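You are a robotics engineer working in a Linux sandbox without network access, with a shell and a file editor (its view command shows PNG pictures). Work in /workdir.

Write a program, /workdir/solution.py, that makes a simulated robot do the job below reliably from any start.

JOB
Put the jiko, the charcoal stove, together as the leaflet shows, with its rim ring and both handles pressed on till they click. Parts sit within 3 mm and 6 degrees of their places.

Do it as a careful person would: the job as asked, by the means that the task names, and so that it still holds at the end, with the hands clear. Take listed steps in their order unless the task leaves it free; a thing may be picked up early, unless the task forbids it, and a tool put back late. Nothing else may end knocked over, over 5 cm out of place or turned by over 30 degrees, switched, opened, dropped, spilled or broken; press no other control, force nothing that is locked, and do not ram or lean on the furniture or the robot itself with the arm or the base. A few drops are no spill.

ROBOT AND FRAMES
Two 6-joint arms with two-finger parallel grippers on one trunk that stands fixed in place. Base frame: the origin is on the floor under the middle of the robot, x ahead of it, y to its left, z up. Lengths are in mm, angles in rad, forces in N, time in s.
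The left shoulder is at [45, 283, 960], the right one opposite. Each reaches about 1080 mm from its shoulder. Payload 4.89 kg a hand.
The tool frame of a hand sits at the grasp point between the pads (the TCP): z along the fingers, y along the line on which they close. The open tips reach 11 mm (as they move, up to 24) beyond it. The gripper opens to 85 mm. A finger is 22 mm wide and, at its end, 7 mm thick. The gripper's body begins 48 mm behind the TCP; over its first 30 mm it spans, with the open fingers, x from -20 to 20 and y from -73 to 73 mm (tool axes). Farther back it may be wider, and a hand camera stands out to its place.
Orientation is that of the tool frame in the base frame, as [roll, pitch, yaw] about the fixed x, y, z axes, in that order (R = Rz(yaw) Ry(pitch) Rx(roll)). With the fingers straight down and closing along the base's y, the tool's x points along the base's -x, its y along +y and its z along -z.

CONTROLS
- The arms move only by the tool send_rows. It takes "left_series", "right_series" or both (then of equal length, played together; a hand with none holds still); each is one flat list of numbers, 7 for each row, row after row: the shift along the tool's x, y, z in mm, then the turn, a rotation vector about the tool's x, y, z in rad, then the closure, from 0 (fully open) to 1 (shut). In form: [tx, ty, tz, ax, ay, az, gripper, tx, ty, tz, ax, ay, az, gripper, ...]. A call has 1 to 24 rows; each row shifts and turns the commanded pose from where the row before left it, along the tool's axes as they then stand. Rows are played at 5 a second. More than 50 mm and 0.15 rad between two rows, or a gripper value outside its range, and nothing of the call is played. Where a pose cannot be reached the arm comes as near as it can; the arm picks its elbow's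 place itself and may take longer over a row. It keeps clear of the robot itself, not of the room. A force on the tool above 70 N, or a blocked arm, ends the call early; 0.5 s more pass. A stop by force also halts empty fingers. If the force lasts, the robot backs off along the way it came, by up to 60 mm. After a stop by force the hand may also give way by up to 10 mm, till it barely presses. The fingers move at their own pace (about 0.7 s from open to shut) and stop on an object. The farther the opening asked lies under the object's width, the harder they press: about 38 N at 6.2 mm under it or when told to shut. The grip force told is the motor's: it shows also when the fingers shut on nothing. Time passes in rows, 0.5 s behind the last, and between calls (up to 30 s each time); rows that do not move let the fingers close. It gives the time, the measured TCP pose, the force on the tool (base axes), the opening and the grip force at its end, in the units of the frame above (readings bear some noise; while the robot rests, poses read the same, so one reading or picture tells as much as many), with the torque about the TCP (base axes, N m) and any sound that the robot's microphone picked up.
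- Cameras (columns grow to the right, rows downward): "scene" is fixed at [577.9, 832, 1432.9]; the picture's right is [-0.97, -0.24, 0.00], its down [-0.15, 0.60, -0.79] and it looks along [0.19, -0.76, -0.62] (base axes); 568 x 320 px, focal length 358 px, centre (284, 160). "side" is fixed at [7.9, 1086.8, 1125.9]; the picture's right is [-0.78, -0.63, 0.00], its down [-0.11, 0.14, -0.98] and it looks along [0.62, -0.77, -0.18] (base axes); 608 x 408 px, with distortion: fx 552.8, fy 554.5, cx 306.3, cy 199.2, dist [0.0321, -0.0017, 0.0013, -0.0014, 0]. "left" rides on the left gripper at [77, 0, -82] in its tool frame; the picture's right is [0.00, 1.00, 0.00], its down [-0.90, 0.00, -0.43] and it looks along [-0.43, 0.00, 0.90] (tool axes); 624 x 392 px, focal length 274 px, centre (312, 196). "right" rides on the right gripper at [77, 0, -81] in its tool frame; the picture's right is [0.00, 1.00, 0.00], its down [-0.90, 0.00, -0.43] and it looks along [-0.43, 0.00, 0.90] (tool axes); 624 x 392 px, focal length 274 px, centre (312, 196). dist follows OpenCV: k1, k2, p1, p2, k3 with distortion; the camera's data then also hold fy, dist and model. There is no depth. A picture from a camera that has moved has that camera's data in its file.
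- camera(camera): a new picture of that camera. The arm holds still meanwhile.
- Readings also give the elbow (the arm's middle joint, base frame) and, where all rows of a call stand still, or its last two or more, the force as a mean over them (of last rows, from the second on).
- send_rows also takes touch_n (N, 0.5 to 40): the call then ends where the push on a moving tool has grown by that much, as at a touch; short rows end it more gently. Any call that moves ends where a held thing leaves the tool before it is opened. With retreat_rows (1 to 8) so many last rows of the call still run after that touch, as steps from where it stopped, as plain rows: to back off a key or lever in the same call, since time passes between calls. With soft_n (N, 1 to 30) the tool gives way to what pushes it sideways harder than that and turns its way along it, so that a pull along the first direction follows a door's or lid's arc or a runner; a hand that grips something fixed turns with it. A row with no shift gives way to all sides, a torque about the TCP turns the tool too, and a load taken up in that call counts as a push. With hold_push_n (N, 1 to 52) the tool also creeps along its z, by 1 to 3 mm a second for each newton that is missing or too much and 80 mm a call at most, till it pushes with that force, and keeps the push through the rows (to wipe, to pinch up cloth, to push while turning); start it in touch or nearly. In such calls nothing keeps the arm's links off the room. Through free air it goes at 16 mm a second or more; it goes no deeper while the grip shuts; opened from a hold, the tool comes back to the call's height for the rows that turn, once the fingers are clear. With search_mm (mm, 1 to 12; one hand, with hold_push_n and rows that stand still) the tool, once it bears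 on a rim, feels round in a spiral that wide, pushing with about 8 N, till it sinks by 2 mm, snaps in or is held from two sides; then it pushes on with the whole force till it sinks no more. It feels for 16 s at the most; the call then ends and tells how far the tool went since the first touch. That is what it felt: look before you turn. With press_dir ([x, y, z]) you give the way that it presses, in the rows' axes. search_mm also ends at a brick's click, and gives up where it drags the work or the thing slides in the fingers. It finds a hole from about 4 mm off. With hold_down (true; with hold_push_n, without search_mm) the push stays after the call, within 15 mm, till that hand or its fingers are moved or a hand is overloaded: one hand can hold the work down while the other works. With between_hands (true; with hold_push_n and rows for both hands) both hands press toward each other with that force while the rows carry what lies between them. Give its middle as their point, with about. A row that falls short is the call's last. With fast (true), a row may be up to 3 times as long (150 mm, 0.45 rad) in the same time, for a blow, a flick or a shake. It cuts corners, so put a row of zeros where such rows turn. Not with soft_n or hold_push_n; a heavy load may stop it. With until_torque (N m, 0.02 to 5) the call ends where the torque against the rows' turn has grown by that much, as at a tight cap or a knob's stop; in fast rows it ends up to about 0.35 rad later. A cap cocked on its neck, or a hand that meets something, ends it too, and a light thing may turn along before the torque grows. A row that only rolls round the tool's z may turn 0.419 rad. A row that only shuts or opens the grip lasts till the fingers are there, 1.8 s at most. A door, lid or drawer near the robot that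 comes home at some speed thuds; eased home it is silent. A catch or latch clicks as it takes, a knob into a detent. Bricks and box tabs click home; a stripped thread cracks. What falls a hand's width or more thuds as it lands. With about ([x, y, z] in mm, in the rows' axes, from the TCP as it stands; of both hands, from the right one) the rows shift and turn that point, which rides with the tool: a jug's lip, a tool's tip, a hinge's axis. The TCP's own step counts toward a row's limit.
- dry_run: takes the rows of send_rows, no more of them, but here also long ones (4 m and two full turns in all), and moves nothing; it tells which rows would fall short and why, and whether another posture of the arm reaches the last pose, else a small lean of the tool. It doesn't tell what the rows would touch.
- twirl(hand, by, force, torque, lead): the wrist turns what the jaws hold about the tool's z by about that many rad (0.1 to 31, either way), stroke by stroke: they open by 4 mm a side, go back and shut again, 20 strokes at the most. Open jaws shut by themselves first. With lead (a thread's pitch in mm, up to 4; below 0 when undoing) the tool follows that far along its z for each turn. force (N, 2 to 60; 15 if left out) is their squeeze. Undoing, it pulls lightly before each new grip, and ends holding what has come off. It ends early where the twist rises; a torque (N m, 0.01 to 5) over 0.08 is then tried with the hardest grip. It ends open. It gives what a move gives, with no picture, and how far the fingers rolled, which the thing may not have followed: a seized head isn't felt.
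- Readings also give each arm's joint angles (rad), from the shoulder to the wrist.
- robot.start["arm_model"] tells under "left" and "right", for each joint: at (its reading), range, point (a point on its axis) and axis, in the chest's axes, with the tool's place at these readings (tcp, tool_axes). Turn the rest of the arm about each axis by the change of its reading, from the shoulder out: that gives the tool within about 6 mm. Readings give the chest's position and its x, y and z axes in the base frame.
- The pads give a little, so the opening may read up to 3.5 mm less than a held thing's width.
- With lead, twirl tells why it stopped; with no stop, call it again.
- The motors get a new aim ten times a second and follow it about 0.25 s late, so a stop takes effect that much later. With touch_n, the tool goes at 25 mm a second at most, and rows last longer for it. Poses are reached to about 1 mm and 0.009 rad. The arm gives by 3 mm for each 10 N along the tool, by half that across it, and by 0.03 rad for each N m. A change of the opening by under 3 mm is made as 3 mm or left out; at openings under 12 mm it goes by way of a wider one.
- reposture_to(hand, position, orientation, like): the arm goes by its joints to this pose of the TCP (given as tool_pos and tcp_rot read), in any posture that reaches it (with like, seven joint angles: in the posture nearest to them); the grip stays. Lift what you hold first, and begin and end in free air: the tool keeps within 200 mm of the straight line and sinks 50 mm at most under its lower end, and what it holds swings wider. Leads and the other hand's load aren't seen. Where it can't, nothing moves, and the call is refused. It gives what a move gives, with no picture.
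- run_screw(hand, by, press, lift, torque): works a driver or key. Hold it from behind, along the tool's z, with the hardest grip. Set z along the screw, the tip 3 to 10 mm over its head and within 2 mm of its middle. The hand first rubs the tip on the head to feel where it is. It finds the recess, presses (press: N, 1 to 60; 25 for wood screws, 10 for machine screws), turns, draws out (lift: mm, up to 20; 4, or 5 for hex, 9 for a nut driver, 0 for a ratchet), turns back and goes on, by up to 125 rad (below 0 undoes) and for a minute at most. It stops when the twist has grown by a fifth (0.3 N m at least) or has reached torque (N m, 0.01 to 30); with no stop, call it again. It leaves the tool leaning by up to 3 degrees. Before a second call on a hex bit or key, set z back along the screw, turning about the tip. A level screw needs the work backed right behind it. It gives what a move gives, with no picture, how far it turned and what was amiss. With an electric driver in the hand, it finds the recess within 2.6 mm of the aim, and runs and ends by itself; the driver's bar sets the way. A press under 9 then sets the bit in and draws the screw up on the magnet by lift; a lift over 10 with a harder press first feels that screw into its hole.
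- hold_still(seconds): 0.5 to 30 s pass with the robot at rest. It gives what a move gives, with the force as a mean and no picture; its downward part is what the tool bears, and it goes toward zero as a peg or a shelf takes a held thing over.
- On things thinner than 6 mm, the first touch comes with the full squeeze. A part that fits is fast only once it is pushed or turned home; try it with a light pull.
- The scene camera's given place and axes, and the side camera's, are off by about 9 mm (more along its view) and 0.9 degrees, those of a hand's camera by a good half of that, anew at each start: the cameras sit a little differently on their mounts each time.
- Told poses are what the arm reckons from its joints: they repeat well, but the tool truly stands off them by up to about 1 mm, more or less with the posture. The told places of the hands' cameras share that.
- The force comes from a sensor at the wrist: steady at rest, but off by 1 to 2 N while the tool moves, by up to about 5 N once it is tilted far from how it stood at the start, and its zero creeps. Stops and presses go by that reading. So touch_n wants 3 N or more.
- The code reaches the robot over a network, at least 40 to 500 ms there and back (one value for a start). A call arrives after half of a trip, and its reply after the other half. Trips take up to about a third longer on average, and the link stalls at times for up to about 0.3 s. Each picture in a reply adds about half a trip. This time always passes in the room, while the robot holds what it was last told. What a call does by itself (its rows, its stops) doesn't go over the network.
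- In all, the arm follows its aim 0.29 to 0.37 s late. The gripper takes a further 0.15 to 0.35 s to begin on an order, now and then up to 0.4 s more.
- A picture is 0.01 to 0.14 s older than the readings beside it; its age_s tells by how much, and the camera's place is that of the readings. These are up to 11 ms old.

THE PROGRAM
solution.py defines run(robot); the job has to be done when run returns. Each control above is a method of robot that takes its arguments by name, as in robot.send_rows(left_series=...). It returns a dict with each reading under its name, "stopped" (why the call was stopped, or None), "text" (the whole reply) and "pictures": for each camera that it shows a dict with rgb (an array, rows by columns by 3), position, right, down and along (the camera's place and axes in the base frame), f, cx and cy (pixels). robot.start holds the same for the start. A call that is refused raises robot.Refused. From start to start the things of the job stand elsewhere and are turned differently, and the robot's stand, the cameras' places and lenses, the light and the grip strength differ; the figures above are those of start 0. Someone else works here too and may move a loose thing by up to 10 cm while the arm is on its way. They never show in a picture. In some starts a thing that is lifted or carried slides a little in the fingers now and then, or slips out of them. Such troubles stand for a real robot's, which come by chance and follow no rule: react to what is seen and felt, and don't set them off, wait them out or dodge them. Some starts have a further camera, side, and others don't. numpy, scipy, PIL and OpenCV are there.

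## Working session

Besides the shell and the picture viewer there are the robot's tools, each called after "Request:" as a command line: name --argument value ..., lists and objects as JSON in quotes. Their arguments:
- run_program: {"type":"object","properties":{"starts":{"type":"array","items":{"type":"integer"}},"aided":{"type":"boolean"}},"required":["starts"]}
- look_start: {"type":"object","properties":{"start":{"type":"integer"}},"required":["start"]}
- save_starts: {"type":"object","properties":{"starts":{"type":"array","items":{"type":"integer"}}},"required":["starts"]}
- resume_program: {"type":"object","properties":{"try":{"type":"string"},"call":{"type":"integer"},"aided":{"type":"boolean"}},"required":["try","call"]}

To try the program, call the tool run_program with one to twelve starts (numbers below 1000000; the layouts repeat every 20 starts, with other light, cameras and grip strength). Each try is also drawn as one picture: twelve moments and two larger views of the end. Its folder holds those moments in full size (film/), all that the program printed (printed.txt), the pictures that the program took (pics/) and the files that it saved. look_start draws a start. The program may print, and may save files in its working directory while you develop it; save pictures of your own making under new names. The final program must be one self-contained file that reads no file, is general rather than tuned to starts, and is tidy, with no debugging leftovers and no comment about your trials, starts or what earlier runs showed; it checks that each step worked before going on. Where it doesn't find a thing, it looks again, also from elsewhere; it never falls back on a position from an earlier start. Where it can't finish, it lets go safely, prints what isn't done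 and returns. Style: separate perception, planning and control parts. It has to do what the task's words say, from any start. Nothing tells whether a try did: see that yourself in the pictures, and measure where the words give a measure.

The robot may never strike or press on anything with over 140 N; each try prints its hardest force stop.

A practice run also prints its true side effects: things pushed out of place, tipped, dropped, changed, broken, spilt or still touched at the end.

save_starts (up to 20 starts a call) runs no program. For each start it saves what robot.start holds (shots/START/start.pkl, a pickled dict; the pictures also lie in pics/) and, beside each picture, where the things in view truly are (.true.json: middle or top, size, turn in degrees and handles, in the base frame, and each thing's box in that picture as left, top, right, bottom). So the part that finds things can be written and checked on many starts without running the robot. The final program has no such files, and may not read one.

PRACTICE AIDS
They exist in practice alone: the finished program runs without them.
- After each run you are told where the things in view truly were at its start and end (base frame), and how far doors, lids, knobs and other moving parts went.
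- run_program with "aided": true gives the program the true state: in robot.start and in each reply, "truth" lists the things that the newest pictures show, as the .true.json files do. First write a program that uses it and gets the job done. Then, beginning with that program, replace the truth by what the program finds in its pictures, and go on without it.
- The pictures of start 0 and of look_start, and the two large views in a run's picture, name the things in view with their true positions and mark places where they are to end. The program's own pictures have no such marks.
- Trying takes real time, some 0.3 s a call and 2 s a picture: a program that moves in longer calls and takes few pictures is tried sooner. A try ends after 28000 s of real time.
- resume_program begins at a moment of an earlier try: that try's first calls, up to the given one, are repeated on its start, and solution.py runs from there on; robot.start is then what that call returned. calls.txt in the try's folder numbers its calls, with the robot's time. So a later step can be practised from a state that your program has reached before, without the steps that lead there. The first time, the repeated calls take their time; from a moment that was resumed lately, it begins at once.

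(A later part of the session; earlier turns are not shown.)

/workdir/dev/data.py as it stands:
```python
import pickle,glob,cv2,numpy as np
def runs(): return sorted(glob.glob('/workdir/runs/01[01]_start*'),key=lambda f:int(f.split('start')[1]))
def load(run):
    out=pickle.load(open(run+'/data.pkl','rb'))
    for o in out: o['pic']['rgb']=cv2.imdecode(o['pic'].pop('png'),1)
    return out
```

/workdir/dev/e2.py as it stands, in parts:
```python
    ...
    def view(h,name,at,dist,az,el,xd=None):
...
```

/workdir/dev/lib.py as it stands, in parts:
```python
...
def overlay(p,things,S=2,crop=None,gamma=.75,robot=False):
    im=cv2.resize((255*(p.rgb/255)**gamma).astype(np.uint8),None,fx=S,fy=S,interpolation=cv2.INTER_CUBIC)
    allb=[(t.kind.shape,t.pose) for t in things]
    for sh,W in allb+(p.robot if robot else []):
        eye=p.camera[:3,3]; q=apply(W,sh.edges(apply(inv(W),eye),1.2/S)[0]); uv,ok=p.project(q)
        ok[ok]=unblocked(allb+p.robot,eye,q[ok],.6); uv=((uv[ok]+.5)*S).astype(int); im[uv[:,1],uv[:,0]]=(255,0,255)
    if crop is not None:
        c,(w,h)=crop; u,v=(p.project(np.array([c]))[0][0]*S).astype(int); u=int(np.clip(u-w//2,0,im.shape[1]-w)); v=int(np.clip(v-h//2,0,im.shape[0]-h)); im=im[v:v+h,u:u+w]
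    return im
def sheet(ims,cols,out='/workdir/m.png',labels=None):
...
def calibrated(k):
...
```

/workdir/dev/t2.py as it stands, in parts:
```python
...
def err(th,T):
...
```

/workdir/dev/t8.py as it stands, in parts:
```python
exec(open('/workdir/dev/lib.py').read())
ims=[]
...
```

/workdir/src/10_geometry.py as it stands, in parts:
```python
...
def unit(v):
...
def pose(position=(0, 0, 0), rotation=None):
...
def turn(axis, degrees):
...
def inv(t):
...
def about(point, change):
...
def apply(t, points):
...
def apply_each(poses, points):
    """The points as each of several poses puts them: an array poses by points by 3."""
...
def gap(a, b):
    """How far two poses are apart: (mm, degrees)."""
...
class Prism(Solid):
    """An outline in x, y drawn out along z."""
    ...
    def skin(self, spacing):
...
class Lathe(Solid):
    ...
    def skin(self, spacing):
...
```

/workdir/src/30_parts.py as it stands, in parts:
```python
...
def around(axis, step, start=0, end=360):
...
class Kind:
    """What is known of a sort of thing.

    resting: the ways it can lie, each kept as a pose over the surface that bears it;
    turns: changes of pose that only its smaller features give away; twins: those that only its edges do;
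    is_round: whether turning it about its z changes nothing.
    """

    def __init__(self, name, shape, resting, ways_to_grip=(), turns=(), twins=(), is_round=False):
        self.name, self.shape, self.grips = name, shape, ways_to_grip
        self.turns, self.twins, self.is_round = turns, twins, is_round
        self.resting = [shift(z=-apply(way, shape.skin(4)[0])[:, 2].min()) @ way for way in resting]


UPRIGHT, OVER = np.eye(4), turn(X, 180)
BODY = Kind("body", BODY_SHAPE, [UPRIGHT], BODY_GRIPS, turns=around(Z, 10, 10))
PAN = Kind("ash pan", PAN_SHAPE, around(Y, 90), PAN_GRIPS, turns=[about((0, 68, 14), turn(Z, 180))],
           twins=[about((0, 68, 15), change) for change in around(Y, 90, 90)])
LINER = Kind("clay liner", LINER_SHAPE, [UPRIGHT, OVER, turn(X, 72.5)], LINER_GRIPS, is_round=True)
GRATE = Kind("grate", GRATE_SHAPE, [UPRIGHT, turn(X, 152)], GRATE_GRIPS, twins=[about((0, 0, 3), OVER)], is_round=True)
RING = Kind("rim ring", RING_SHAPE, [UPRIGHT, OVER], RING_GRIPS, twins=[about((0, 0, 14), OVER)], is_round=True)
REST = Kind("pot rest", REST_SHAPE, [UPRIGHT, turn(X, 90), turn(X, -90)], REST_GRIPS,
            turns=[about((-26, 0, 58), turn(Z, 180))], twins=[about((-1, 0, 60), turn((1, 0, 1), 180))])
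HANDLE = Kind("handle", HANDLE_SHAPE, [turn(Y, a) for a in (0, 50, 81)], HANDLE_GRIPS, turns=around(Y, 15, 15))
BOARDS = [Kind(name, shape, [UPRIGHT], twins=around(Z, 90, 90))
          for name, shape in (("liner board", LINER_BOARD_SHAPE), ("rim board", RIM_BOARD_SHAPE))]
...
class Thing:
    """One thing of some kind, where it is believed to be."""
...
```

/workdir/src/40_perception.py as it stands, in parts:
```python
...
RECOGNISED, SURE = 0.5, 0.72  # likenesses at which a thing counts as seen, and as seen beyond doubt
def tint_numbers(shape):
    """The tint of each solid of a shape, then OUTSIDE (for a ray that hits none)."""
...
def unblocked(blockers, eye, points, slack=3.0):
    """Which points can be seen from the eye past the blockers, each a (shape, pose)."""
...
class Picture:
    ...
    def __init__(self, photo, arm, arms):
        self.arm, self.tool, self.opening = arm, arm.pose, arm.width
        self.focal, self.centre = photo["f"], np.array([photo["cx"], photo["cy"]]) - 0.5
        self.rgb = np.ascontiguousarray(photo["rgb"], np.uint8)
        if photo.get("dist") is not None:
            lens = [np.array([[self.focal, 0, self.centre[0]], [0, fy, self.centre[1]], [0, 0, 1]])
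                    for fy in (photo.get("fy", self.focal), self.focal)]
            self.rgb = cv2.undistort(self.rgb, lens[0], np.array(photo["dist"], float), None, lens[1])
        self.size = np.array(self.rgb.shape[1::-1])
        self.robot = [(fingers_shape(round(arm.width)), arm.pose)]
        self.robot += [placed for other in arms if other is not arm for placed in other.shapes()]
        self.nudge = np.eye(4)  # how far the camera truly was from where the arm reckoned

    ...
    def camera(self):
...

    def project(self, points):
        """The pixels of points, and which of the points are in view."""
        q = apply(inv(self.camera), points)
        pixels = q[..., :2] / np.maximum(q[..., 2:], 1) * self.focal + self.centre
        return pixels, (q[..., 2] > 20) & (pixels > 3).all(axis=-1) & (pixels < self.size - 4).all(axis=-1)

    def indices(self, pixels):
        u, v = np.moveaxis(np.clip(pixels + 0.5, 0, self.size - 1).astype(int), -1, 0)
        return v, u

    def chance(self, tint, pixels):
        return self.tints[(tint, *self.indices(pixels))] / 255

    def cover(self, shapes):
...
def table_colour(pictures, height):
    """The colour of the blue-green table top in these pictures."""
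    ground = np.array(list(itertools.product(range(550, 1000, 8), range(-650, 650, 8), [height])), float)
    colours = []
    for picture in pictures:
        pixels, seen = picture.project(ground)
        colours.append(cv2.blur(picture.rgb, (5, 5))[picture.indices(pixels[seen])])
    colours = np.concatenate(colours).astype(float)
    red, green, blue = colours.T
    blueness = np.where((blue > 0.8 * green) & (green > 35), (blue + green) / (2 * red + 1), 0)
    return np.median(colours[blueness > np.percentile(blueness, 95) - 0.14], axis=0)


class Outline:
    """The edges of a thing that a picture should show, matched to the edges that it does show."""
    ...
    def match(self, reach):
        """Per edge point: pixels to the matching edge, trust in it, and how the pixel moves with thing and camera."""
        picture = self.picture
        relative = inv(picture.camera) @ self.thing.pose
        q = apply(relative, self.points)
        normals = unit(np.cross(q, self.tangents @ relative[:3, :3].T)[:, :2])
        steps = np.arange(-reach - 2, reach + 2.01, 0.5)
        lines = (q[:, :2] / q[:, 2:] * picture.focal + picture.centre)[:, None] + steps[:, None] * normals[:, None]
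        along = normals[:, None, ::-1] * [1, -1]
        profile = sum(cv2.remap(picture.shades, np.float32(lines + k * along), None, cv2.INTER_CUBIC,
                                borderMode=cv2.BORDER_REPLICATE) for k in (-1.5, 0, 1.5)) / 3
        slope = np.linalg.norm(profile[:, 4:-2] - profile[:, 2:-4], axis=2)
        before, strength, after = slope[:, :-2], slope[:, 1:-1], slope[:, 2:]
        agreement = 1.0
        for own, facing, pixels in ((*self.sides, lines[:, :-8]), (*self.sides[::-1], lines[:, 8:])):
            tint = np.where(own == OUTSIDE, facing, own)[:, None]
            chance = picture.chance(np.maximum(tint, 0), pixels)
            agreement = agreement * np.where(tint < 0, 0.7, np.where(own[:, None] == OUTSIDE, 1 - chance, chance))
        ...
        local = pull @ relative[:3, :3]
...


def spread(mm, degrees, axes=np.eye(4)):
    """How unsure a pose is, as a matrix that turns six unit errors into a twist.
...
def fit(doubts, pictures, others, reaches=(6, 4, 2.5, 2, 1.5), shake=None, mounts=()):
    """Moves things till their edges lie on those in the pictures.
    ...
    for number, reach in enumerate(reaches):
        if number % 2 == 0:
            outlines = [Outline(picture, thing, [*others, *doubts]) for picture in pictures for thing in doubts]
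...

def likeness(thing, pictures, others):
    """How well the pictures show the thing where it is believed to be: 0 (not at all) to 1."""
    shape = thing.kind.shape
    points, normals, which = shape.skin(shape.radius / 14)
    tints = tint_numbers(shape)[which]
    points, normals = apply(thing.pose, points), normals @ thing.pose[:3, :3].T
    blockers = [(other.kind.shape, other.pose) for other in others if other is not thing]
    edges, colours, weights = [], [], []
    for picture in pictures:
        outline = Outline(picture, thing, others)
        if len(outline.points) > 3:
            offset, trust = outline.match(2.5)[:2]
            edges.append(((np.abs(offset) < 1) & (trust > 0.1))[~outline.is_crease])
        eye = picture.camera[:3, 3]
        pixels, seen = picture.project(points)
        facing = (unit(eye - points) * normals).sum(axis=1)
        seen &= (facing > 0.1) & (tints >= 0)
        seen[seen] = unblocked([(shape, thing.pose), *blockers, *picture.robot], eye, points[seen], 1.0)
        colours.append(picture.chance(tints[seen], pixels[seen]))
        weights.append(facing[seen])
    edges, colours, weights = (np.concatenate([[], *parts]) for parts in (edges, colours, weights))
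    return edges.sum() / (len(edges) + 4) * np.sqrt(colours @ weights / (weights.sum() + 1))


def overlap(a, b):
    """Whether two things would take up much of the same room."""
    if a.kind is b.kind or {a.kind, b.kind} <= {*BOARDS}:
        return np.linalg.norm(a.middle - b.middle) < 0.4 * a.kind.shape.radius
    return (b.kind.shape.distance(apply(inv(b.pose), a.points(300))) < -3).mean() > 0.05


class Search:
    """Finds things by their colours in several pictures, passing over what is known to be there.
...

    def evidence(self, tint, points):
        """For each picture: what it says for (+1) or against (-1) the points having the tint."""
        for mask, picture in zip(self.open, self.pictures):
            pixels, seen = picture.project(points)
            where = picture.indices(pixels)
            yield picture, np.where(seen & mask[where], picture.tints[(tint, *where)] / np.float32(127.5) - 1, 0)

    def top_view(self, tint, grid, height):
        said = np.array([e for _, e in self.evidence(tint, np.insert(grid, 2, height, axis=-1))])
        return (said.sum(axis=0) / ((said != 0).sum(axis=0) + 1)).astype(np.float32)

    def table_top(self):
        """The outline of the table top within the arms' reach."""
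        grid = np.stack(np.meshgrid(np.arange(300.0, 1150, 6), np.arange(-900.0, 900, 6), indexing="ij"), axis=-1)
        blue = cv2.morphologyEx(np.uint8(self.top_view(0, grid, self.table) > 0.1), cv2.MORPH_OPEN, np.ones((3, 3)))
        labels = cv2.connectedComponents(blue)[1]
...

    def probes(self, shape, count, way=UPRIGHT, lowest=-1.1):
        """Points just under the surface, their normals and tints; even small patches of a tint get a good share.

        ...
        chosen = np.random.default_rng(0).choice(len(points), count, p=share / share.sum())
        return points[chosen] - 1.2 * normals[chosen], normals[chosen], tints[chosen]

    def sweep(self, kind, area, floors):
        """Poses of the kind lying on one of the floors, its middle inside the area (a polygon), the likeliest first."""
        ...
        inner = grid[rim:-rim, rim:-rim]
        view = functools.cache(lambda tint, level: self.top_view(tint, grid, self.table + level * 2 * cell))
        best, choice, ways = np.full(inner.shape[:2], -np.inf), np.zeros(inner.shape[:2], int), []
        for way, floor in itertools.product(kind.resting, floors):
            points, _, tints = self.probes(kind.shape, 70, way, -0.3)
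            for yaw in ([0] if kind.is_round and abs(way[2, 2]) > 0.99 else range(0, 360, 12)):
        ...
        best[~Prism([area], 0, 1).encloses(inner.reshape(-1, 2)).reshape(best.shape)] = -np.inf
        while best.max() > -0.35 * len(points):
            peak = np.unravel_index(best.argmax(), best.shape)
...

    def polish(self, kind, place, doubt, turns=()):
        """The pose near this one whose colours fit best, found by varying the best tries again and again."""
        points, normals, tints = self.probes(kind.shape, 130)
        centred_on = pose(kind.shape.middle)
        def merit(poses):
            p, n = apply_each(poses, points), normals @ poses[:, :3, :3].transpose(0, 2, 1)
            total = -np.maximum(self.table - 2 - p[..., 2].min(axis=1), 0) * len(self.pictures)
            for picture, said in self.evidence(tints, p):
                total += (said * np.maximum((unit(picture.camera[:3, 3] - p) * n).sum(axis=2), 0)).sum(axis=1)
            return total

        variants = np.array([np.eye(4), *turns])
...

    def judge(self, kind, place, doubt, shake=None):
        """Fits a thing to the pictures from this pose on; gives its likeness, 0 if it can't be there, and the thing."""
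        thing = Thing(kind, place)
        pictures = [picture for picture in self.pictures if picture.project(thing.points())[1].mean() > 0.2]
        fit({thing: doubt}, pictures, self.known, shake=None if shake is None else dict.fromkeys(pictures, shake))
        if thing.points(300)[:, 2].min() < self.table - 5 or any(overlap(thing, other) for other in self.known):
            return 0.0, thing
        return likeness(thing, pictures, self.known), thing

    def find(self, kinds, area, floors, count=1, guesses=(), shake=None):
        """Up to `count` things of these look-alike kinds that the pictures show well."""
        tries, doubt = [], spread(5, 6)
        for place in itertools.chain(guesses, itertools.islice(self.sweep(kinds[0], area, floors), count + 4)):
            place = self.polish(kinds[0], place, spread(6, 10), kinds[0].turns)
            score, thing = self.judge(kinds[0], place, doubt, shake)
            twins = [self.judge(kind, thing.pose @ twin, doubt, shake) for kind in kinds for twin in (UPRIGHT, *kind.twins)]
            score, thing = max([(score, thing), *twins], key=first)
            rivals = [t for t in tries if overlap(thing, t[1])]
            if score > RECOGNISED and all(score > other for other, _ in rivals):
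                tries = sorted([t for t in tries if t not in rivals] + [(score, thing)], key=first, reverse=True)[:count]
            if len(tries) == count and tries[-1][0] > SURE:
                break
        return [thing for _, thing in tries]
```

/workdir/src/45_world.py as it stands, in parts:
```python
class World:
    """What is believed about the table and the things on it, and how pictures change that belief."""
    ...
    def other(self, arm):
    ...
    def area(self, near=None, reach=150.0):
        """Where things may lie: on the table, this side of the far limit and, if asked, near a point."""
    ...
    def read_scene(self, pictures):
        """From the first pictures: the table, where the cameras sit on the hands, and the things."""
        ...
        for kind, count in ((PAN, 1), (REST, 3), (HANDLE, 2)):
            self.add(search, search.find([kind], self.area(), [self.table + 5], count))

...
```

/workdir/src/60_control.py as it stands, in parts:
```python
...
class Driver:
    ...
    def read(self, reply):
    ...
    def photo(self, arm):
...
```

View /workdir/m.png

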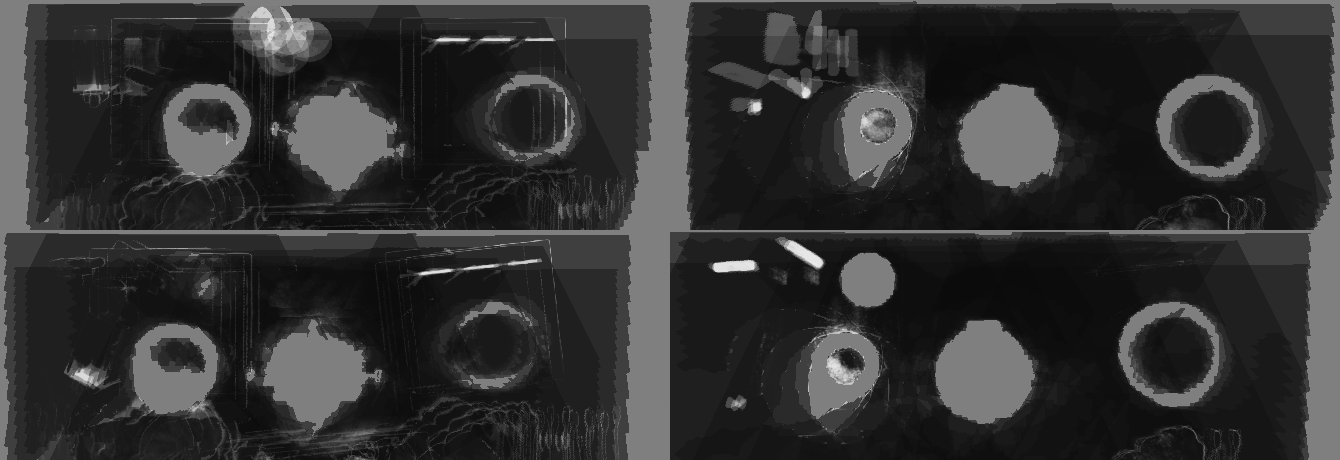

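```bash
cd /workdir; python - <<'E'
p='src/40_perception.py'; s=open(p).read()
a=s.index("def likeness("); b=s.index("def overlap(")
s=s[:a]+'''def likeness(thing, pictures, others):
    """How well the pictures show the thing where it is believed to be.

    Gives a share, from 0 (not at all) to 1, and the support: by how much the edges seen outweigh those missed.
    """
    shape = thing.kind.shape
    points, normals, which = shape.skin(shape.radius / 14)
    tints = tint_numbers(shape)[which]
    points, normals = apply(thing.pose, points), normals @ thing.pose[:3, :3].T
    blockers = [(shape, thing.pose)] + [(other.kind.shape, other.pose) for other in others if other is not thing]
    edges, colours, support = np.array([0.0, 4.0]), np.array([0.0, 1.0]), 0.0
    for picture in pictures:
        outline = Outline(picture, thing, others)
        if len(outline.points) <= 3:
            continue
        offset, trust = outline.match(2.5)[:2]
        met = (np.abs(offset) < 1) & (trust > 0.1)
        edges += met[~outline.is_crease].sum(), (~outline.is_crease).sum()
        support += (met * np.sqrt(trust) * (1 - offset ** 2 / 2) - np.where(outline.is_crease, 0.25, 0.4)).sum()
        eye = picture.camera[:3, 3]
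        pixels, seen = picture.project(points)
        facing = (unit(eye - points) * normals).sum(axis=1)
        seen &= (facing > 0.1) & (tints >= 0)
        seen[seen] = unblocked(blockers + picture.robot, eye, points[seen], 1.0)
        colours += picture.chance(tints[seen], pixels[seen]) @ facing[seen], facing[seen].sum()
    return edges[0] / edges[1] * min(1.0, 1.5 * colours[0] / colours[1]), support


'''+s[b:]
a=s.index("    def evidence("); b=s.index("    def table_top(")
s=s[:a]+'''    def evidence(self, tint, points):
        """The chance that the points have the tint, going by the pictures that show them."""
        total, views = 0.0, 0.5
        for mask, picture in zip(self.open, self.pictures):
            pixels, seen = picture.project(points)
            where = picture.indices(pixels)
            seen &= mask[where]
            total, views = total + seen * picture.tints[(tint, *where)].astype(np.float32), views + seen
        return np.float32(total / 255 / views)

    def top_view(self, tint, grid, height):
        return self.evidence(tint, np.insert(grid, 2, height, axis=-1))

'''+s[b:]
s=s.replace("self.top_view(0, grid, self.table) > 0.1","self.top_view(0, grid, self.table) > 0.5")
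s=s.replace("view = functools.cache(lambda tint, level: self.top_view(tint, grid, self.table + level * 2 * cell))","view = functools.cache(lambda tint, level: self.top_view(tint, grid, self.table + level * 2 * cell) ** 2)")
s=s.replace("while best.max() > -0.35 * len(points):","while best.max() > 0.06 * len(points):")
s=s.replace('''            p, n = apply_each(poses, points), normals @ poses[:, :3, :3].transpose(0, 2, 1)
            total = -np.maximum(self.table - 2 - p[..., 2].min(axis=1), 0) * len(self.pictures)
            for picture, said in self.evidence(tints, p):
                total += (said * np.maximum((unit(picture.camera[:3, 3] - p) * n).sum(axis=2), 0)).sum(axis=1)
            return total
''','''            p = apply_each(poses, points)
            return self.evidence(tints, p).sum(axis=1) - np.maximum(self.table - 2 - p[..., 2].min(axis=1), 0)
''').replace("points, normals, tints = self.probes(kind.shape, 130)","points, tints = self.probes(kind.shape, 150)").replace("points, _, tints = self.probes","points, tints = self.probes")
s=s.replace("return points[chosen] - 1.2 * normals[chosen], normals[chosen], tints[chosen]","return points[chosen] - 0.8 * normals[chosen], tints[chosen]").replace("Points just under the surface, their normals and tints;","Points just under the surface and their tints;")
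a=s.index("    def judge(")
s=s[:a]+'''    def judge(self, kind, place, doubt, shake=None):
        """Fits a thing to the pictures from this pose on. Gives its support, its likeness and the thing."""
        thing = Thing(kind, place)
        pictures = [picture for picture in self.pictures if picture.project(thing.points())[1].mean() > 0.2]
        fit({thing: doubt}, pictures, self.known, shake=None if shake is None else dict.fromkeys(pictures, shake))
        if thing.points(300)[:, 2].min() < self.table - 6 or any(overlap(thing, other) for other in self.known):
            return -np.inf, 0.0, thing
        return *likeness(thing, pictures, self.known)[::-1], thing

    def find(self, kinds, area, floors, count=1, guesses=(), shake=None):
        """Up to `count` things of these look-alike kinds that the pictures show well."""
        found, doubt = [], spread(5, 6)
        for place in itertools.chain(guesses, itertools.islice(self.sweep(kinds[0], area, floors), count + 4)):
            best = self.judge(kinds[0], self.polish(kinds[0], place, spread(6, 10), kinds[0].turns), doubt, shake)
            twins = [self.judge(kind, best[2].pose @ twin, doubt, shake) for kind in kinds for twin in (UPRIGHT, *kind.twins)]
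            best = max([best, *twins], key=first)
            rivals = [other for other in found if overlap(best[2], other[2])]
            if best[1] > RECOGNISED and all(best[0] > other[0] for other in rivals):
                found = sorted([best, *(other for other in found if other not in rivals)], key=first, reverse=True)[:count]
            if len(found) == count and all(share > SURE for _, share, _ in found):
                break
        return [thing for _, _, thing in found]


'''
s=s.replace("< -3).mean() > 0.05","< -4).mean() > 0.1")
open(p,'w').write(s)
p='src/30_parts.py'; s=open(p).read()
s=s.replace("turns=around(Z, 10, 10))","turns=around(Z, 10, 10), twins=around(Z, 60, 60))")
open(p,'w').write(s)
E
cat > dev/t7.py <<'E'
exec(open('/workdir/dev/t2.py').read().split("if __name__")[0])
_l=likeness; LOG=[]
def likeness(t,p,o):
    v=_l(t,p,o); t.score=v; LOG.append(t); return v
for k in map(int,sys.argv[1:]):
    r=runs()[k]; arms,P,T=pictures(r); S=[p for p in P if p.name=='survey']; B=[p for p in P if p.name=='body']
    if '115' not in r: S=S+B[1:3]+B[4:6]
    else: T=T[:12]
    LOG.clear(); t0=time.process_time()
    w=World(arms); w.read_scene(S); print(r,f'{time.process_time()-t0:.0f}s table {w.table:.1f} edge {w.top.low[:2]} {w.top.high[:2]} n={len(w.things)}')
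    for t in w.things: print(f'   {t.kind.name:12s} {t.score[0]:.2f} {t.score[1]:5.0f} {err(t,T):48s} rest:',' '.join(f'{b:.0f}/{a:.2f}' for b,a in sorted([u.score[::-1] for u in LOG if (u.kind is t.kind or {u.kind,t.kind}<={*BOARDS}) and u not in w.things and np.linalg.norm(u.middle-t.middle)<40 and (u.kind is not t.kind or gap(u.pose,t.pose)[0]>5 or gap(u.pose,t.pose)[1]>30)])[::-1][:3]))
E
(timeout 570 python dev/t7.py 0 1 2 > /tmp/a.txt &  timeout 570 python dev/t7.py 3 4 5 > /tmp/b.txt; wait); cat /tmp/a.txt /tmp/b.txt
```

```text
/workdir/runs/010_start2 33s table 739.6 edge [ 630. -726.] [1146.  588.] n=11
   body         0.87  2402 [-0.06  0.07 -0.36] yaw 0 tilt 0/0               rest: 1552/0.72 943/0.52 914/0.52
   clay liner   0.86   800 [ 0.06 -0.54 -0.1 ] yaw 0 tilt 0/0               rest: 
   grate        0.95   257 [-0.95 -1.47 -1.33] yaw 0 tilt 1/0               rest: 
   rim ring     0.92   509 [0.2  0.39 0.28] yaw 0 tilt 0/0                  rest: 45/0.54
   rim board    0.96   599 [-0.28  0.71 -0.01] yaw -0 tilt 0/0              rest: 418/0.95 298/0.81 294/0.83
   ash pan      0.69   129 [-1.33 -0.77  0.95] yaw 0 tilt 1/0               rest: 112/0.68 -41/0.46 -96/0.39
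   pot rest     0.86   101 [-0.5  -0.13 -0.68] yaw -1 tilt 1/1              rest: 86/0.79 31/0.53 30/0.49
   pot rest     0.79    58 [-0.33  0.13 -0.41] yaw -1 tilt 2/1              rest: 52/0.75
   pot rest     0.72    46 [-0.07 -0.84  0.54] yaw 179 tilt 4/1             rest: 38/0.67
   handle       0.79    65 [-0.35 -0.24  0.18] yaw -4 tilt 82/82            rest: 
   handle       0.86    61 [ 0.22 -0.52 -1.1 ] yaw 4 tilt 70/71             rest: 
/workdir/runs/010_start10 29s table 740.4 edge [ 582. -624.] [1146.  684.] n=10
   body         0.92  2529 [-0.47  0.38  0.35] yaw 0 tilt 0/0               rest: 1620/0.74 787/0.52 686/0.50
   clay liner   0.87   809 [-0.14  0.06  0.87] yaw 0 tilt 0/0               rest: 
   grate        0.95   205 [-1.76 -0.26 -0.34] yaw 0 tilt 2/0               rest: 
   rim ring     0.95   470 [-0.82  1.27  0.76] yaw 0 tilt 0/0               rest: 20/0.58
   ash pan      0.71   207 [-1.48 -1.43  2.53] yaw 1 tilt 6/5               rest: 54/0.62
   pot rest     0.70    69 [-1.43  1.69 -0.52] yaw 1 tilt 2/1               rest: 53/0.59 20/0.38 9/0.42
   pot rest     0.63    38 [-1.88  1.25  0.29] yaw 1 tilt 3/1               rest: 28/0.53
   pot rest     0.81    18 [ 2.06 -1.79 -5.18] yaw -178 tilt 18/1           rest: 14/0.77 12/0.85
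   handle       0.87    83 [-0.7  -1.02  0.24] yaw -0 tilt 50/50            rest: 
   handle       0.86    46 [-1.09 -0.05  0.98] yaw -6 tilt 75/75            rest: 
/workdir/runs/010_start13 27s table 739.3 edge [ 582. -678.] [1146.  636.] n=10
   body         0.90  2459 [ 0.31  0.23 -0.71] yaw -0 tilt 0/0              rest: 2458/0.90 1539/0.73 860/0.52
   clay liner   0.89   905 [-0.22 -0.53 -0.18] yaw 0 tilt 0/0               rest: 
   grate        0.94   263 [-1.41 -0.3  -1.61] yaw 0 tilt 5/5               rest: 
   rim ring     0.92   422 [-0.23  0.18  0.05] yaw 0 tilt 0/0               rest: -33/0.55
   liner board  0.92   516 [-0.84 -0.69 -0.08] yaw 0 tilt 0/0               rest: 410/0.94 313/0.89 258/0.85
   rim board    0.97   512 [-0.21  0.63  0.16] yaw 0 tilt 0/0               rest: 348/0.96 265/0.84 233/0.84
   ash pan      0.54    37 [347.67 481.87  13.75] yaw -97 tilt 75/0         rest: -68/0.48 -85/0.35 -150/0.36
   pot rest     0.84    86 [-1.56 -0.25 -1.53] yaw 1 tilt 3/1               rest: 68/0.70 24/0.37 18/0.36
   pot rest     0.68    49 [-1.08  0.4  -1.77] yaw 1 tilt 2/1               rest: 45/0.58
   handle       0.54    20 [ -0.58 -20.25  27.88] yaw -179 tilt 110/0       rest: 
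/workdir/runs/010_start14 25s table 740.7 edge [ 630. -630.] [1146.  684.] n=12
   body         0.74  1358 [-0.4  -0.9   0.74] yaw -0 tilt 0/0              rest: 1180/0.71 682/0.57 268/0.46
   clay liner   0.86   838 [-0.31 -1.04  1.19] yaw 0 tilt 0/0               rest: 
   grate        0.93   313 [ 0.19 -1.52 -1.28] yaw 0 tilt 1/0               rest: 
   rim ring     0.91   350 [-0.83 -0.33  1.07] yaw 0 tilt 0/0               rest: 66/0.59
   liner board  0.90   582 [-0.57 -1.94  1.44] yaw 0 tilt 0/0               rest: 476/0.91 372/0.82 315/0.83
   rim board    0.94   493 [-0.69  0.48  1.18] yaw -0 tilt 0/0              rest: 332/0.93 -276/0.12 -327/0.12
   ash pan      0.65   138 [ 0.17  0.27 -3.92] yaw -179 tilt 172/4          rest: 65/0.62 1/0.49 -9/0.48
   pot rest     0.85    97 [-0.67 -0.88  0.12] yaw -0 tilt 2/1              rest: 75/0.75 30/0.56 25/0.52
   pot rest     0.85    66 [-0.89 -0.83  0.54] yaw -0 tilt 2/1              rest: 53/0.77
   pot rest     0.88    51 [-1.03 -0.56  0.84] yaw -1 tilt 0/1              rest: 41/0.79
   handle       0.86   107 [-0.26 -1.32  0.02] yaw -179 tilt 82/81          rest: 
   handle       0.79    59 [-0.12 -7.01  0.66] yaw -180 tilt 8/7            rest: 
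/workdir/runs/011_start103 32s table 739.9 edge [ 582. -726.] [1146.  588.] n=12
   body         0.91  2554 [ 0.83  0.44 -0.06] yaw -0 tilt 0/0              rest: 1649/0.75 990/0.54 984/0.54
   clay liner   0.88   743 [ 0.16 -0.48  0.44] yaw 0 tilt 0/0               rest: 
   grate        0.96   299 [ 0.11 -0.19 -1.94] yaw 0 tilt 1/0               rest: 
   rim ring     0.94   544 [-0.01  0.97  0.21] yaw 0 tilt 0/0               rest: 69/0.64
   rim board    0.96   619 [0.08 0.44 0.3 ] yaw 0 tilt 0/0                  rest: 419/0.94 -430/0.18
   liner board  0.61   104 [-20.46 -20.8    0.53] yaw 90 tilt 0/0           rest: 87/0.61 -86/0.42 -92/0.44
   ash pan      0.64   103 [-1.11 -0.44  2.07] yaw -1 tilt 9/9              rest: 45/0.47
   pot rest     0.90    97 [-0.7   0.82 -1.29] yaw 0 tilt 2/1               rest: 82/0.78
   pot rest     0.83    61 [ 0.1   0.98 -1.34] yaw 1 tilt 2/1               rest: 47/0.73
   pot rest     0.82    38 [-0.57  1.02 -1.03] yaw 0 tilt 4/1               rest: 29/0.76
   handle       0.86   106 [-0.3  -0.64 -0.56] yaw -17 tilt 81/81           rest: 
   handle       0.89    72 [ 0.36 -0.48 -0.98] yaw -164 tilt 84/81          rest: 
/workdir/runs/011_start104 28s table 741.0 edge [ 582. -678.] [1146.  636.] n=11
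   body         0.92  2666 [0.93 0.89 1.01] yaw -0 tilt 0/0                 rest: 1745/0.75 1074/0.56 1072/0.56
   clay liner   0.89   851 [0.57 0.18 1.44] yaw 0 tilt 0/0                  rest: 
   grate        0.97   285 [-0.62 -0.19 -0.24] yaw 0 tilt 8/8               rest: 
   rim ring     0.90   602 [0.4  0.45 1.24] yaw 0 tilt 0/0                  rest: 49/0.60
   rim board    0.64   232 [-0.26  1.01  1.12] yaw 0 tilt 0/0               rest: 111/0.68 42/0.56 32/0.58
   ash pan      0.76   176 [-1.19  0.04  3.32] yaw -0 tilt 2/0              rest: 156/0.64
   pot rest     0.83    87 [-0.73  0.48  0.85] yaw 1 tilt 1/1               rest: 49/0.68 22/0.53 10/0.41
   pot rest     0.78    65 [-1.06  0.14  0.48] yaw 1 tilt 2/1               rest: 39/0.53 4/0.36 2/0.35
   pot rest     0.55    20 [-4.32 -4.54  5.66] yaw 124 tilt 95/1            rest: 12/0.52 9/0.49
   handle       0.94   128 [1.21 0.06 0.47] yaw -174 tilt 82/81             rest: 
   handle       0.66    31 [-14.07  -3.7    8.43] yaw 2 tilt 53/3           rest: 
```

```bash
cd /workdir; python - <<'E'
p='src/30_parts.py'; s=open(p).read()
s=s.replace('''    is_round: whether turning it about its z changes nothing.
''','''    is_round: whether turning it about its z changes nothing; tilt: how far it may lean out of a way of lying.
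''').replace("twins=(), is_round=False):","twins=(), is_round=False, tilt=10.0):").replace("self.turns, self.twins, self.is_round = turns, twins, is_round","self.turns, self.twins, self.is_round, self.tilt = turns, twins, is_round, tilt")
s=s.replace("twins=around(Z, 60, 60))","twins=around(Z, 60, 60), tilt=0.3)").replace("twins=around(Z, 90, 90))","turns=[turn(Z, 90)], twins=around(Z, 90, 90), tilt=0.3)")
s=s.replace('''REST_GRIPS,
            turns=[about((-26, 0, 58), turn(Z, 180))], twins=[about((-1, 0, 60), turn((1, 0, 1), 180))])''','''REST_GRIPS,
            twins=[about((-26, 0, 58), turn(Z, 180)), about((-1, 0, 60), turn((1, 0, 1), 180))])''')
s=s.replace("turns=[about((0, 68, 14), turn(Z, 180))],\n           twins=[about((0, 68, 15), change) for change in around(Y, 90, 90)])","turns=[about((0, 68, 14), turn(Z, 180))],\n           twins=[about((0, 68, 17), change) for change in around(Y, 90, 90)])")
open(p,'w').write(s)
p='src/40_perception.py'; s=open(p).read()
s=s.replace('''        found, doubt = [], spread(5, 6)
''','''        found, tilt = [], kinds[0].tilt
        doubt = spread((6, 6, min(6, 5 * tilt) + np.ptp(floors) / 12), (tilt, tilt, 10))
''').replace("self.polish(kinds[0], place, spread(6, 10), kinds[0].turns)","self.polish(kinds[0], place, doubt, kinds[0].turns)")
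s=s.replace("fit({thing: doubt}, pictures, self.known, shake=None","fit({thing: doubt}, pictures, self.known, (10,) * (kind.shape.radius > 150) + (6, 4, 2.5, 1.5),\n            shake=None")
s=s.replace("if number % 2 == 0:","if number in (0, len(reaches) // 2):")
s=s.replace("for kind in kinds for twin in (UPRIGHT, *kind.twins)]","for kind in kinds\n                     for twin in (UPRIGHT, *kind.twins) if best[1] > 0.3]")
open(p,'w').write(s)
p='src/45_world.py'; s=open(p).read()
s=s.replace("self.area(), [self.table + 5], count))","self.area(), self.table + np.array([1, 9]), count))")
open(p,'w').write(s)
E
python -m cProfile -s tottime dev/t7.py 1 | head -45 & timeout 570 python dev/t7.py 0 2 5 > /tmp/b.txt; wait; cat /tmp/b.txt
```

```text
         924800 function calls (909640 primitive calls) in 1.847 seconds

   Ordered by: internal time

   ncalls  tottime  percall  cumtime  percall filename:lineno(function)
    12560    0.301    0.000    0.301    0.000 {method 'reduce' of 'numpy.ufunc' objects}
      392    0.177    0.000    0.519    0.001 <string>:66(project)
       33    0.112    0.003    0.808    0.024 <string>:255(evidence)
       24    0.099    0.004    0.099    0.004 {imdecode}
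     1929    0.082    0.000    0.083    0.000 <string>:53(apply)
       11    0.061    0.006    0.106    0.010 <string>:56(tints)
        2    0.057    0.029    0.715    0.358 <string>:288(sweep)
      487    0.056    0.000    0.056    0.000 _methods.py:98(_clip)
    67/64    0.050    0.001    0.057    0.001 {built-in method _imp.create_dynamic}
     8815    0.037    0.000    0.037    0.000 {Rodrigues}
      377    0.032    0.000    0.032    0.000 {built-in method marshal.loads}
    31858    0.030    0.000    0.030    0.000 {built-in method builtins.round}
    10708    0.025    0.000    0.043    0.000 _linalg.py:2623(norm)
     9877    0.022    0.000    0.062    0.000 <string>:8(unit)
     8815    0.020    0.000    0.136    0.000 <string>:25(turn)
     8337    0.019    0.000    0.019    0.000 {built-in method numpy.array}
    401/1    0.019    0.000    1.849    1.849 {built-in method builtins.exec}
      308    0.019    0.000    0.019    0.000 <string>:62(<genexpr>)
    14244    0.018    0.000    0.025    0.000 _twodim_base_impl.py:176(eye)
      363    0.018    0.000    0.023    0.000 <string>:111(encloses)
      140    0.017    0.000    0.182    0.001 <string>:53(grips)
    67/40    0.016    0.000    0.174    0.004 {built-in method _imp.exec_dynamic}
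      377    0.015    0.000    0.047    0.000 <frozen importlib._bootstrap_external>:779(_compile_bytecode)
    14159    0.014    0.000    0.039    0.000 <string>:13(pose)
     1941    0.012    0.000    0.012    0.000 {method 'astype' of 'numpy.ndarray' objects}
       99    0.012    0.000    0.029    0.000 <string>:157(first_hit)
       33    0.011    0.000    0.045    0.001 <string>:298(cast)
       57    0.011    0.000    0.032    0.001 <string>:118(outline_distance)
  697/111    0.011    0.000    0.022    0.000 _parser.py:511(_parse)
      744    0.009    0.000    0.009    0.000 {method 'read' of '_io.BufferedReader' objects}
     4387    0.008    0.000    0.013    0.000 numeric.py:1420(normalize_axis_tuple)
91912/90597    0.008    0.000    0.009    0.000 {built-in method builtins.len}
      381    0.008    0.000    0.078    0.000 <string>:72(indices)
     4074    0.007    0.000    0.026    0.000 <string>:47(__init__)
      789    0.007    0.000    0.015    0.000 <frozen importlib._bootstrap>:304(acquire)
    54317    0.007    0.000    0.007    0.000 {built-in method builtins.isinstance}
      426    0.006    0.000    0.017    0.000 numeric.py:1556(cross)
      242    0.006    0.000    0.006    0.000 {built-in method builtins.eval}
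  636/598    0.006    0.000    0.037    0.000 {built-in method builtins.__build_class__}
      431    0.006    0.000    0.011    0.000 _function_base_impl.py:5473(insert)Traceback (most recent call last):
  File "/workdir/dev/t7.py", line 10, in <module>
    w=World(arms); w.read_scene(S); print(r,f'{time.process_time()-t0:.0f}s table {w.table:.1f} edge {w.top.low[:2]} {w.top.high[:2]} n={len(w.things)}')
                   ~~~~~~~~~~~~^^^
  File "<string>", line 48, in read_scene
  File "<string>", line 349, in find
  File "<string>", line 338, in judge
TypeError: can't multiply sequence by non-int of type 'numpy.bool'
```

```bash
cd /workdir; python - <<'E'
p='src/40_perception.py'; s=open(p).read()
s=s.replace("fit({thing: doubt}, pictures, self.known, (10,) * (kind.shape.radius > 150) + (6, 4, 2.5, 1.5),","fit({thing: doubt}, pictures, self.known, (10, 6, 4, 2.5, 1.5) if kind in BOARDS else (6, 4, 2.5, 1.5),")
a=s.index("    def project("); b=s.index("    def chance(")
s=s[:a]+'''    def project(self, points):
        """The pixels (columns and rows, along the first axis) of points, and which of the points are in view."""
        back = inv(self.camera).astype(points.dtype)
        q = (back[:3, :3] @ points.reshape(-1, 3).T + back[:3, 3:]).reshape(3, *points.shape[:-1])
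        u, v = (q[i] / np.maximum(q[2], 1) * self.focal + float(self.centre[i]) for i in (0, 1))
        return (u, v), (q[2] > 20) & (u > 3) & (v > 3) & (u < self.size[0] - 4) & (v < self.size[1] - 4)

    def indices(self, pixels):
        """The places of pixels in the flattened picture."""
        u, v = (np.clip(along + 0.5, 0, float(size - 1)).astype(np.int32) for along, size in zip(pixels, self.size))
        return v * self.size[0] + u

'''+s[b:]
s=s.replace("return self.tints[(tint, *self.indices(pixels))] / 255","return self.tints.take(tint * self.size.prod() + self.indices(pixels)) / np.float32(255)")
s=s.replace('''        """The pixels (columns and rows, along the first axis) of points, and which of the points are in view."""''','''        """The pixels of points, as (columns, rows), and which of the points are in view."""''')
s=s.replace("colours.append(cv2.blur(picture.rgb, (5, 5))[picture.indices(pixels[seen])])","colours.append(cv2.blur(picture.rgb, (5, 5)).reshape(-1, 3)[picture.indices(pixels)[seen]])")
s=s.replace("chance = picture.chance(np.maximum(tint, 0), pixels)","chance = picture.chance(np.maximum(tint, 0), (pixels[..., 0], pixels[..., 1]))")
s=s.replace("picture.chance(tints[seen], pixels[seen]) @ facing[seen]","picture.chance(np.maximum(tints, 0), pixels)[seen] @ facing[seen]")
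s=s.replace('''        total, views = 0.0, 0.5
        for mask, picture in zip(self.open, self.pictures):
            pixels, seen = picture.project(points)
            where = picture.indices(pixels)
            seen &= mask[where]
            total, views = total + seen * picture.tints[(tint, *where)].astype(np.float32), views + seen
        return np.float32(total / 255 / views)
''','''        points, total, views = np.float32(points), np.float32(0), np.float32(0.5)
        for mask, picture in zip(self.open, self.pictures):
            pixels, seen = picture.project(points)
            seen &= mask.take(picture.indices(pixels))
            total, views = total + seen * picture.chance(tint, pixels), views + seen
        return total / views
''')
s=s.replace('self.focal, self.centre = photo["f"],','self.focal, self.centre = float(photo["f"]),')
open(p,'w').write(s)
p='dev/lib.py'; s=open(p).read()
s=s.replace("uv,ok=p.project(q)","uv,ok=p.project(q); uv=np.stack(uv,-1)").replace("u,v=(p.project(np.array([c]))[0][0]*S).astype(int)","u,v=(np.array(p.project(np.array([c],float))[0])[:,0]*S).astype(int)")
open(p,'w').write(s)
E
python -m cProfile -s tottime dev/t7.py 1 | head -42 & timeout 570 python dev/t7.py 0 2 5 > /tmp/b.txt; wait; cat /tmp/b.txt
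```

```text
/workdir/runs/010_start10 21s table 740.3 edge [ 582. -624.] [1146.  684.] n=11
   body         0.85  2132 [-0.4   0.3   0.31] yaw 0 tilt 0/0               rest: 2118/0.84 1293/0.68 728/0.51
   clay liner   0.88   816 [-0.05  0.01  0.9 ] yaw 0 tilt 0/0               rest: 
   grate        0.94   205 [-1.67 -0.34 -0.3 ] yaw 0 tilt 2/0               rest: 
   rim ring     0.95   467 [-0.85  1.39  0.66] yaw 0 tilt 0/0               rest: 14/0.58
   rim board    0.92   372 [-1.15  1.72  0.9 ] yaw 0 tilt 0/0               rest: 211/0.91 210/0.90 198/0.88
   ash pan      0.71   248 [-1.84 -1.97 -4.36] yaw -179 tilt 176/5          rest: 208/0.70 92/0.63
   pot rest     0.91    81 [-1.39  1.7  -0.33] yaw 1 tilt 2/1               rest: 64/0.79 48/0.56
   pot rest     0.92    51 [-1.15  0.82  0.11] yaw 1 tilt 2/1               rest: 41/0.73 22/0.47
   pot rest     0.89    18 [ 2.21  0.75 -0.88] yaw -179 tilt 6/1            rest: 16/0.79 14/0.67
   handle       0.87    83 [-0.58 -1.09  0.08] yaw -0 tilt 50/50            rest: 
   handle       0.86    47 [-0.97 -0.11  0.71] yaw -6 tilt 75/75            rest: 
         16926971 function calls (16893455 primitive calls) in 22.004 seconds

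   Ordered by: internal time

   ncalls  tottime  percall  cumtime  percall filename:lineno(function)
     6462    1.755    0.000    2.029    0.000 <string>:66(project)
    19964    1.521    0.000    6.151    0.000 <string>:298(cast)
    24354    1.454    0.000    2.852    0.000 <string>:157(first_hit)
   238596    1.342    0.000    1.912    0.000 _index_tricks_impl.py:344(__getitem__)
    49110    1.056    0.000    1.243    0.000 <string>:111(encloses)
     8754    0.953    0.000    0.953    0.000 {remap}
   370990    0.937    0.000    0.937    0.000 {method 'reduce' of 'numpy.ufunc' objects}
   122280    0.851    0.000    3.237    0.000 <string>:88(along_line)
   285402    0.816    0.000    0.860    0.000 <string>:53(apply)
     4069    0.667    0.000    0.698    0.000 <string>:211(first_hit)
   276979    0.667    0.000    1.368    0.000 _linalg.py:2623(norm)
     2918    0.656    0.000    2.974    0.001 <string>:121(match)
       31    0.614    0.020    2.999    0.097 <string>:289(sweep)
   122710    0.385    0.000    0.681    0.000 _shape_base_impl.py:1211(tile)
   142293    0.369    0.000    1.070    0.000 <string>:8(unit)
     1634    0.348    0.000    6.236    0.004 <string>:276(edges)
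       75    0.322    0.004   11.853    0.158 <string>:161(fit)
   122304    0.274    0.000    0.342    0.000 numeric.py:910(outer)
    11672    0.270    0.000    1.233    0.000 <string>:130(<genexpr>)
   877953    0.249    0.000    0.249    0.000 {built-in method numpy.array}
  1909479    0.233    0.000    0.233    0.000 {built-in method builtins.isinstance}
    13400    0.224    0.000    0.224    0.000 {method 'take' of 'numpy.ndarray' objects}
   178108    0.219    0.000    0.219    0.000 {built-in method builtins.round}
    13414    0.200    0.000    0.541    0.000 <string>:73(indices)
    19386    0.187    0.000    0.187    0.000 <string>:70(<genexpr>)
/workdir/runs/010_start2 13s table 739.6 edge [ 630. -726.] [1146.  588.] n=9
   body         0.87  2403 [-0.11  0.12 -0.41] yaw 0 tilt 0/0               rest: 1574/0.72 922/0.52 889/0.52
   clay liner   0.87   803 [-0.08 -0.56 -0.21] yaw 0 tilt 0/0               rest: 
   grate        0.94   254 [-1.1  -1.34 -1.51] yaw 0 tilt 1/0               rest: 
   rim ring     0.91   512 [0.16 0.43 0.4 ] yaw 0 tilt 0/0                  rest: 48/0.54
   pot rest     0.67    87 [-0.51  0.19 -0.58] yaw -1 tilt 0/1              rest: 76/0.61 48/0.53 25/0.44
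   pot rest     0.75    58 [ 0.23 -0.49 -0.14] yaw -1 tilt 4/1              rest: 29/0.66 29/0.63 29/0.65
   pot rest     0.67    53 [-0.49  1.49 -0.92] yaw -1 tilt 1/1              rest: 39/0.60 37/0.55
   handle       0.81    62 [-0.41 -0.24  1.25] yaw -12 tilt 83/82           rest: 
   handle       0.79    58 [ 0.01 -0.5  -1.21] yaw 4 tilt 70/71             rest: 
/workdir/runs/010_start13 16s table 739.4 edge [ 582. -678.] [1146.  636.] n=9
   body         0.91  2459 [ 0.21  0.26 -0.59] yaw -0 tilt 0/0              rest: 2459/0.91 1535/0.72 860/0.52
   clay liner   0.89   902 [-0.3  -0.5  -0.03] yaw 0 tilt 0/0               rest: 
   grate        0.95   264 [-1.52 -0.28 -1.52] yaw 0 tilt 5/5               rest: 
   rim ring     0.92   427 [-0.24  0.18  0.01] yaw 0 tilt 0/0               rest: -21/0.57
   liner board  0.93   521 [-0.91 -0.68  0.07] yaw 0 tilt 0/0               rest: 386/0.94 303/0.89 252/0.87
   ash pan      0.58   104 [-0.81  0.07  4.65] yaw 0 tilt 1/0               rest: -54/0.45 -80/0.38
   pot rest     0.58    69 [-1.6  -0.2  -1.47] yaw 1 tilt 2/1               rest: 56/0.55 41/0.51 13/0.34
   pot rest     0.51    37 [-1.44  0.05 -1.27] yaw 1 tilt 3/1               rest: 30/0.44 23/0.43 9/0.31
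   handle       0.74    56 [-0.66  5.05  0.67] yaw 0 tilt 15/0              rest: 
/workdir/runs/011_start104 14s table 741.0 edge [ 582. -678.] [1146.  636.] n=10
   body         0.92  2666 [0.91 0.98 1.01] yaw -0 tilt 0/0                 rest: 1744/0.75 1068/0.56 1066/0.56
   clay liner   0.89   853 [0.52 0.24 1.38] yaw 0 tilt 0/0                  rest: 
   grate        0.96   280 [-0.72 -0.07 -0.3 ] yaw 0 tilt 8/8               rest: 
   rim ring     0.91   612 [0.39 0.54 1.34] yaw 0 tilt 0/0                  rest: 58/0.60
   liner board  0.51    16 [-166.93   -0.43    0.51] yaw 0 tilt 0/0         rest: -5/0.46 -97/0.52 -101/0.51
   ash pan      0.79   192 [-1.29  0.03  2.86] yaw 0 tilt 1/0               rest: 181/0.67 -66/0.42 -68/0.42
   pot rest     0.64    71 [-0.69  0.46  0.84] yaw 1 tilt 1/1               rest: 34/0.55 33/0.58 18/0.40
   pot rest     0.54    49 [-1.44  0.77 -0.1 ] yaw 1 tilt 3/1               rest: 33/0.53 27/0.46
   pot rest     0.55    16 [-4.59  0.12 -0.18] yaw 180 tilt 8/1             rest: 13/0.47 13/0.46 12/0.43
   handle       0.94   129 [1.13 0.04 0.33] yaw 6 tilt 81/81                rest: 128/0.93 126/0.93
```

```bash
cd /workdir; cat > dev/t9.py <<'E'
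exec(open('/workdir/dev/t2.py').read().split("if __name__")[0])
ims=[]
for k in (0,5,2):
    arms,P,T,things=calibrated(k); S=[p for p in P if p.name=='survey']; B=[p for p in P if p.name=='body']; S=S+B[1:3]+B[4:6]
    known=[t for t in things if t.kind in (BODY,LINER,RING,GRATE)]
    w=World(arms); w.table=740.; w.top=Prism([Search(S,[],740.).table_top()],-1,0)
    se=Search(S,known,740.,w.top); print(runs()[k])
    for kind,n in((BOARDS[0],4),):
        for pl in itertools.islice(se.sweep(kind,w.area(),[740]),n):
            d=spread((6,6,1.5),(.3,.3,10))
            e0=err(Thing(kind,pl),T); pl=se.polish(kind,pl,d,kind.turns); e1=err(Thing(kind,pl),T); su,sc,th=se.judge(kind,pl,d)
            print(f'{kind.name:9s}{e0:48s}{e1:48s}{err(th,T):48s}{sc:.2f} {su:.0f}')
    pan=[t for t in things if t.kind is PAN][0]; C=[p for p in P if p.name=='ash pan']
    fit({pan:spread(3,3)},C+S,things); print(err(pan,T),likeness(pan,C,things))
    for p in C: ims.append(overlay(p,[pan],3,crop=(pan.middle,(640,640))))
sheet(ims,3)
E
python dev/t9.py
```

```text
/workdir/runs/010_start2
liner board[ 16.  662.    0.5] yaw 6 tilt 0/0              [  4.88 640.23  -0.37] yaw -3 tilt 1/0          [  4.29 640.04  -0.42] yaw -4 tilt 1/0          0.82 265
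liner board[-24.  494.    0.5] yaw -114 tilt 0/0           [-20.49 495.01  -1.4 ] yaw -111 tilt 0/0        [-19.3  499.01   2.12] yaw -111 tilt 0/0        0.09 -416
liner board[-16.  -26.    0.5] yaw -90 tilt 0/0            [-2.97 -5.99 -0.74] yaw -106 tilt 0/0           [-6.02 -3.66  2.26] yaw -100 tilt 0/0           0.15 -405
liner board[-152.   630.     0.5] yaw -174 tilt 0/0        [-155.75  621.94   -0.82] yaw -168 tilt 0/0     [-167.76  635.39   -0.12] yaw -178 tilt 1/0     0.15 -224
[-1.78 -0.6   0.68] yaw -0 tilt 0/0 (np.float64(0.6724137931034483), np.float64(171.88487287296152))
/workdir/runs/011_start104
liner board[-22.  588.    0.5] yaw -102 tilt 0/0           [ -2.06 610.72  -2.35] yaw -6 tilt 0/0          [  1.29 618.62   0.86] yaw -4 tilt 2/0          0.77 158
liner board[-22.  -12.    0.5] yaw -90 tilt 0/0            [-9.52 13.78 -1.23] yaw -79 tilt 0/0            [-13.04  14.36  -3.9 ] yaw -82 tilt 0/0         0.16 -409
liner board[106.  708.    0.5] yaw 42 tilt 0/0             [ 83.11 689.04  -1.61] yaw 40 tilt 0/0          [ 82.77 679.17   2.43] yaw 38 tilt 0/0          0.16 -382
liner board[-62.  756.    0.5] yaw 114 tilt 0/0            [-53.99 750.29  -1.62] yaw 115 tilt 0/0         [-50.83 755.4   -1.35] yaw 111 tilt 0/0         0.11 -287
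[-0.81  0.05  1.73] yaw -0 tilt 0/0 (np.float64(0.5975232198142415), np.float64(109.09992738233029))
/workdir/runs/010_start13
liner board[ 18.  652.    0.5] yaw 6 tilt 0/0              [ 14.75 648.    -1.49] yaw 93 tilt 0/0          [ 18.51 651.51   0.92] yaw 90 tilt 0/0          0.61 -20
liner board[10.   4.   0.5] yaw 6 tilt 0/0                 [ 1.28  0.46 -0.85] yaw 0 tilt 0/0              [-0.62 -0.31 -0.35] yaw -0 tilt 0/0             0.86 527
liner board[-14.  484.    0.5] yaw -114 tilt 0/0           [-19.05 488.05  -0.9 ] yaw -114 tilt 0/0        [-18.7  483.79   0.59] yaw -111 tilt 0/0        0.05 -439
liner board[-150.   604.     0.5] yaw -174 tilt 0/0        [-152.65  588.83   -0.44] yaw -157 tilt 1/0     [-145.59  592.24   -1.04] yaw -160 tilt 1/0     0.07 -331
[ 0.27 -0.53  0.13] yaw 0 tilt 2/0 (np.float64(0.7602905569007264), np.float64(136.5020364048037))
```

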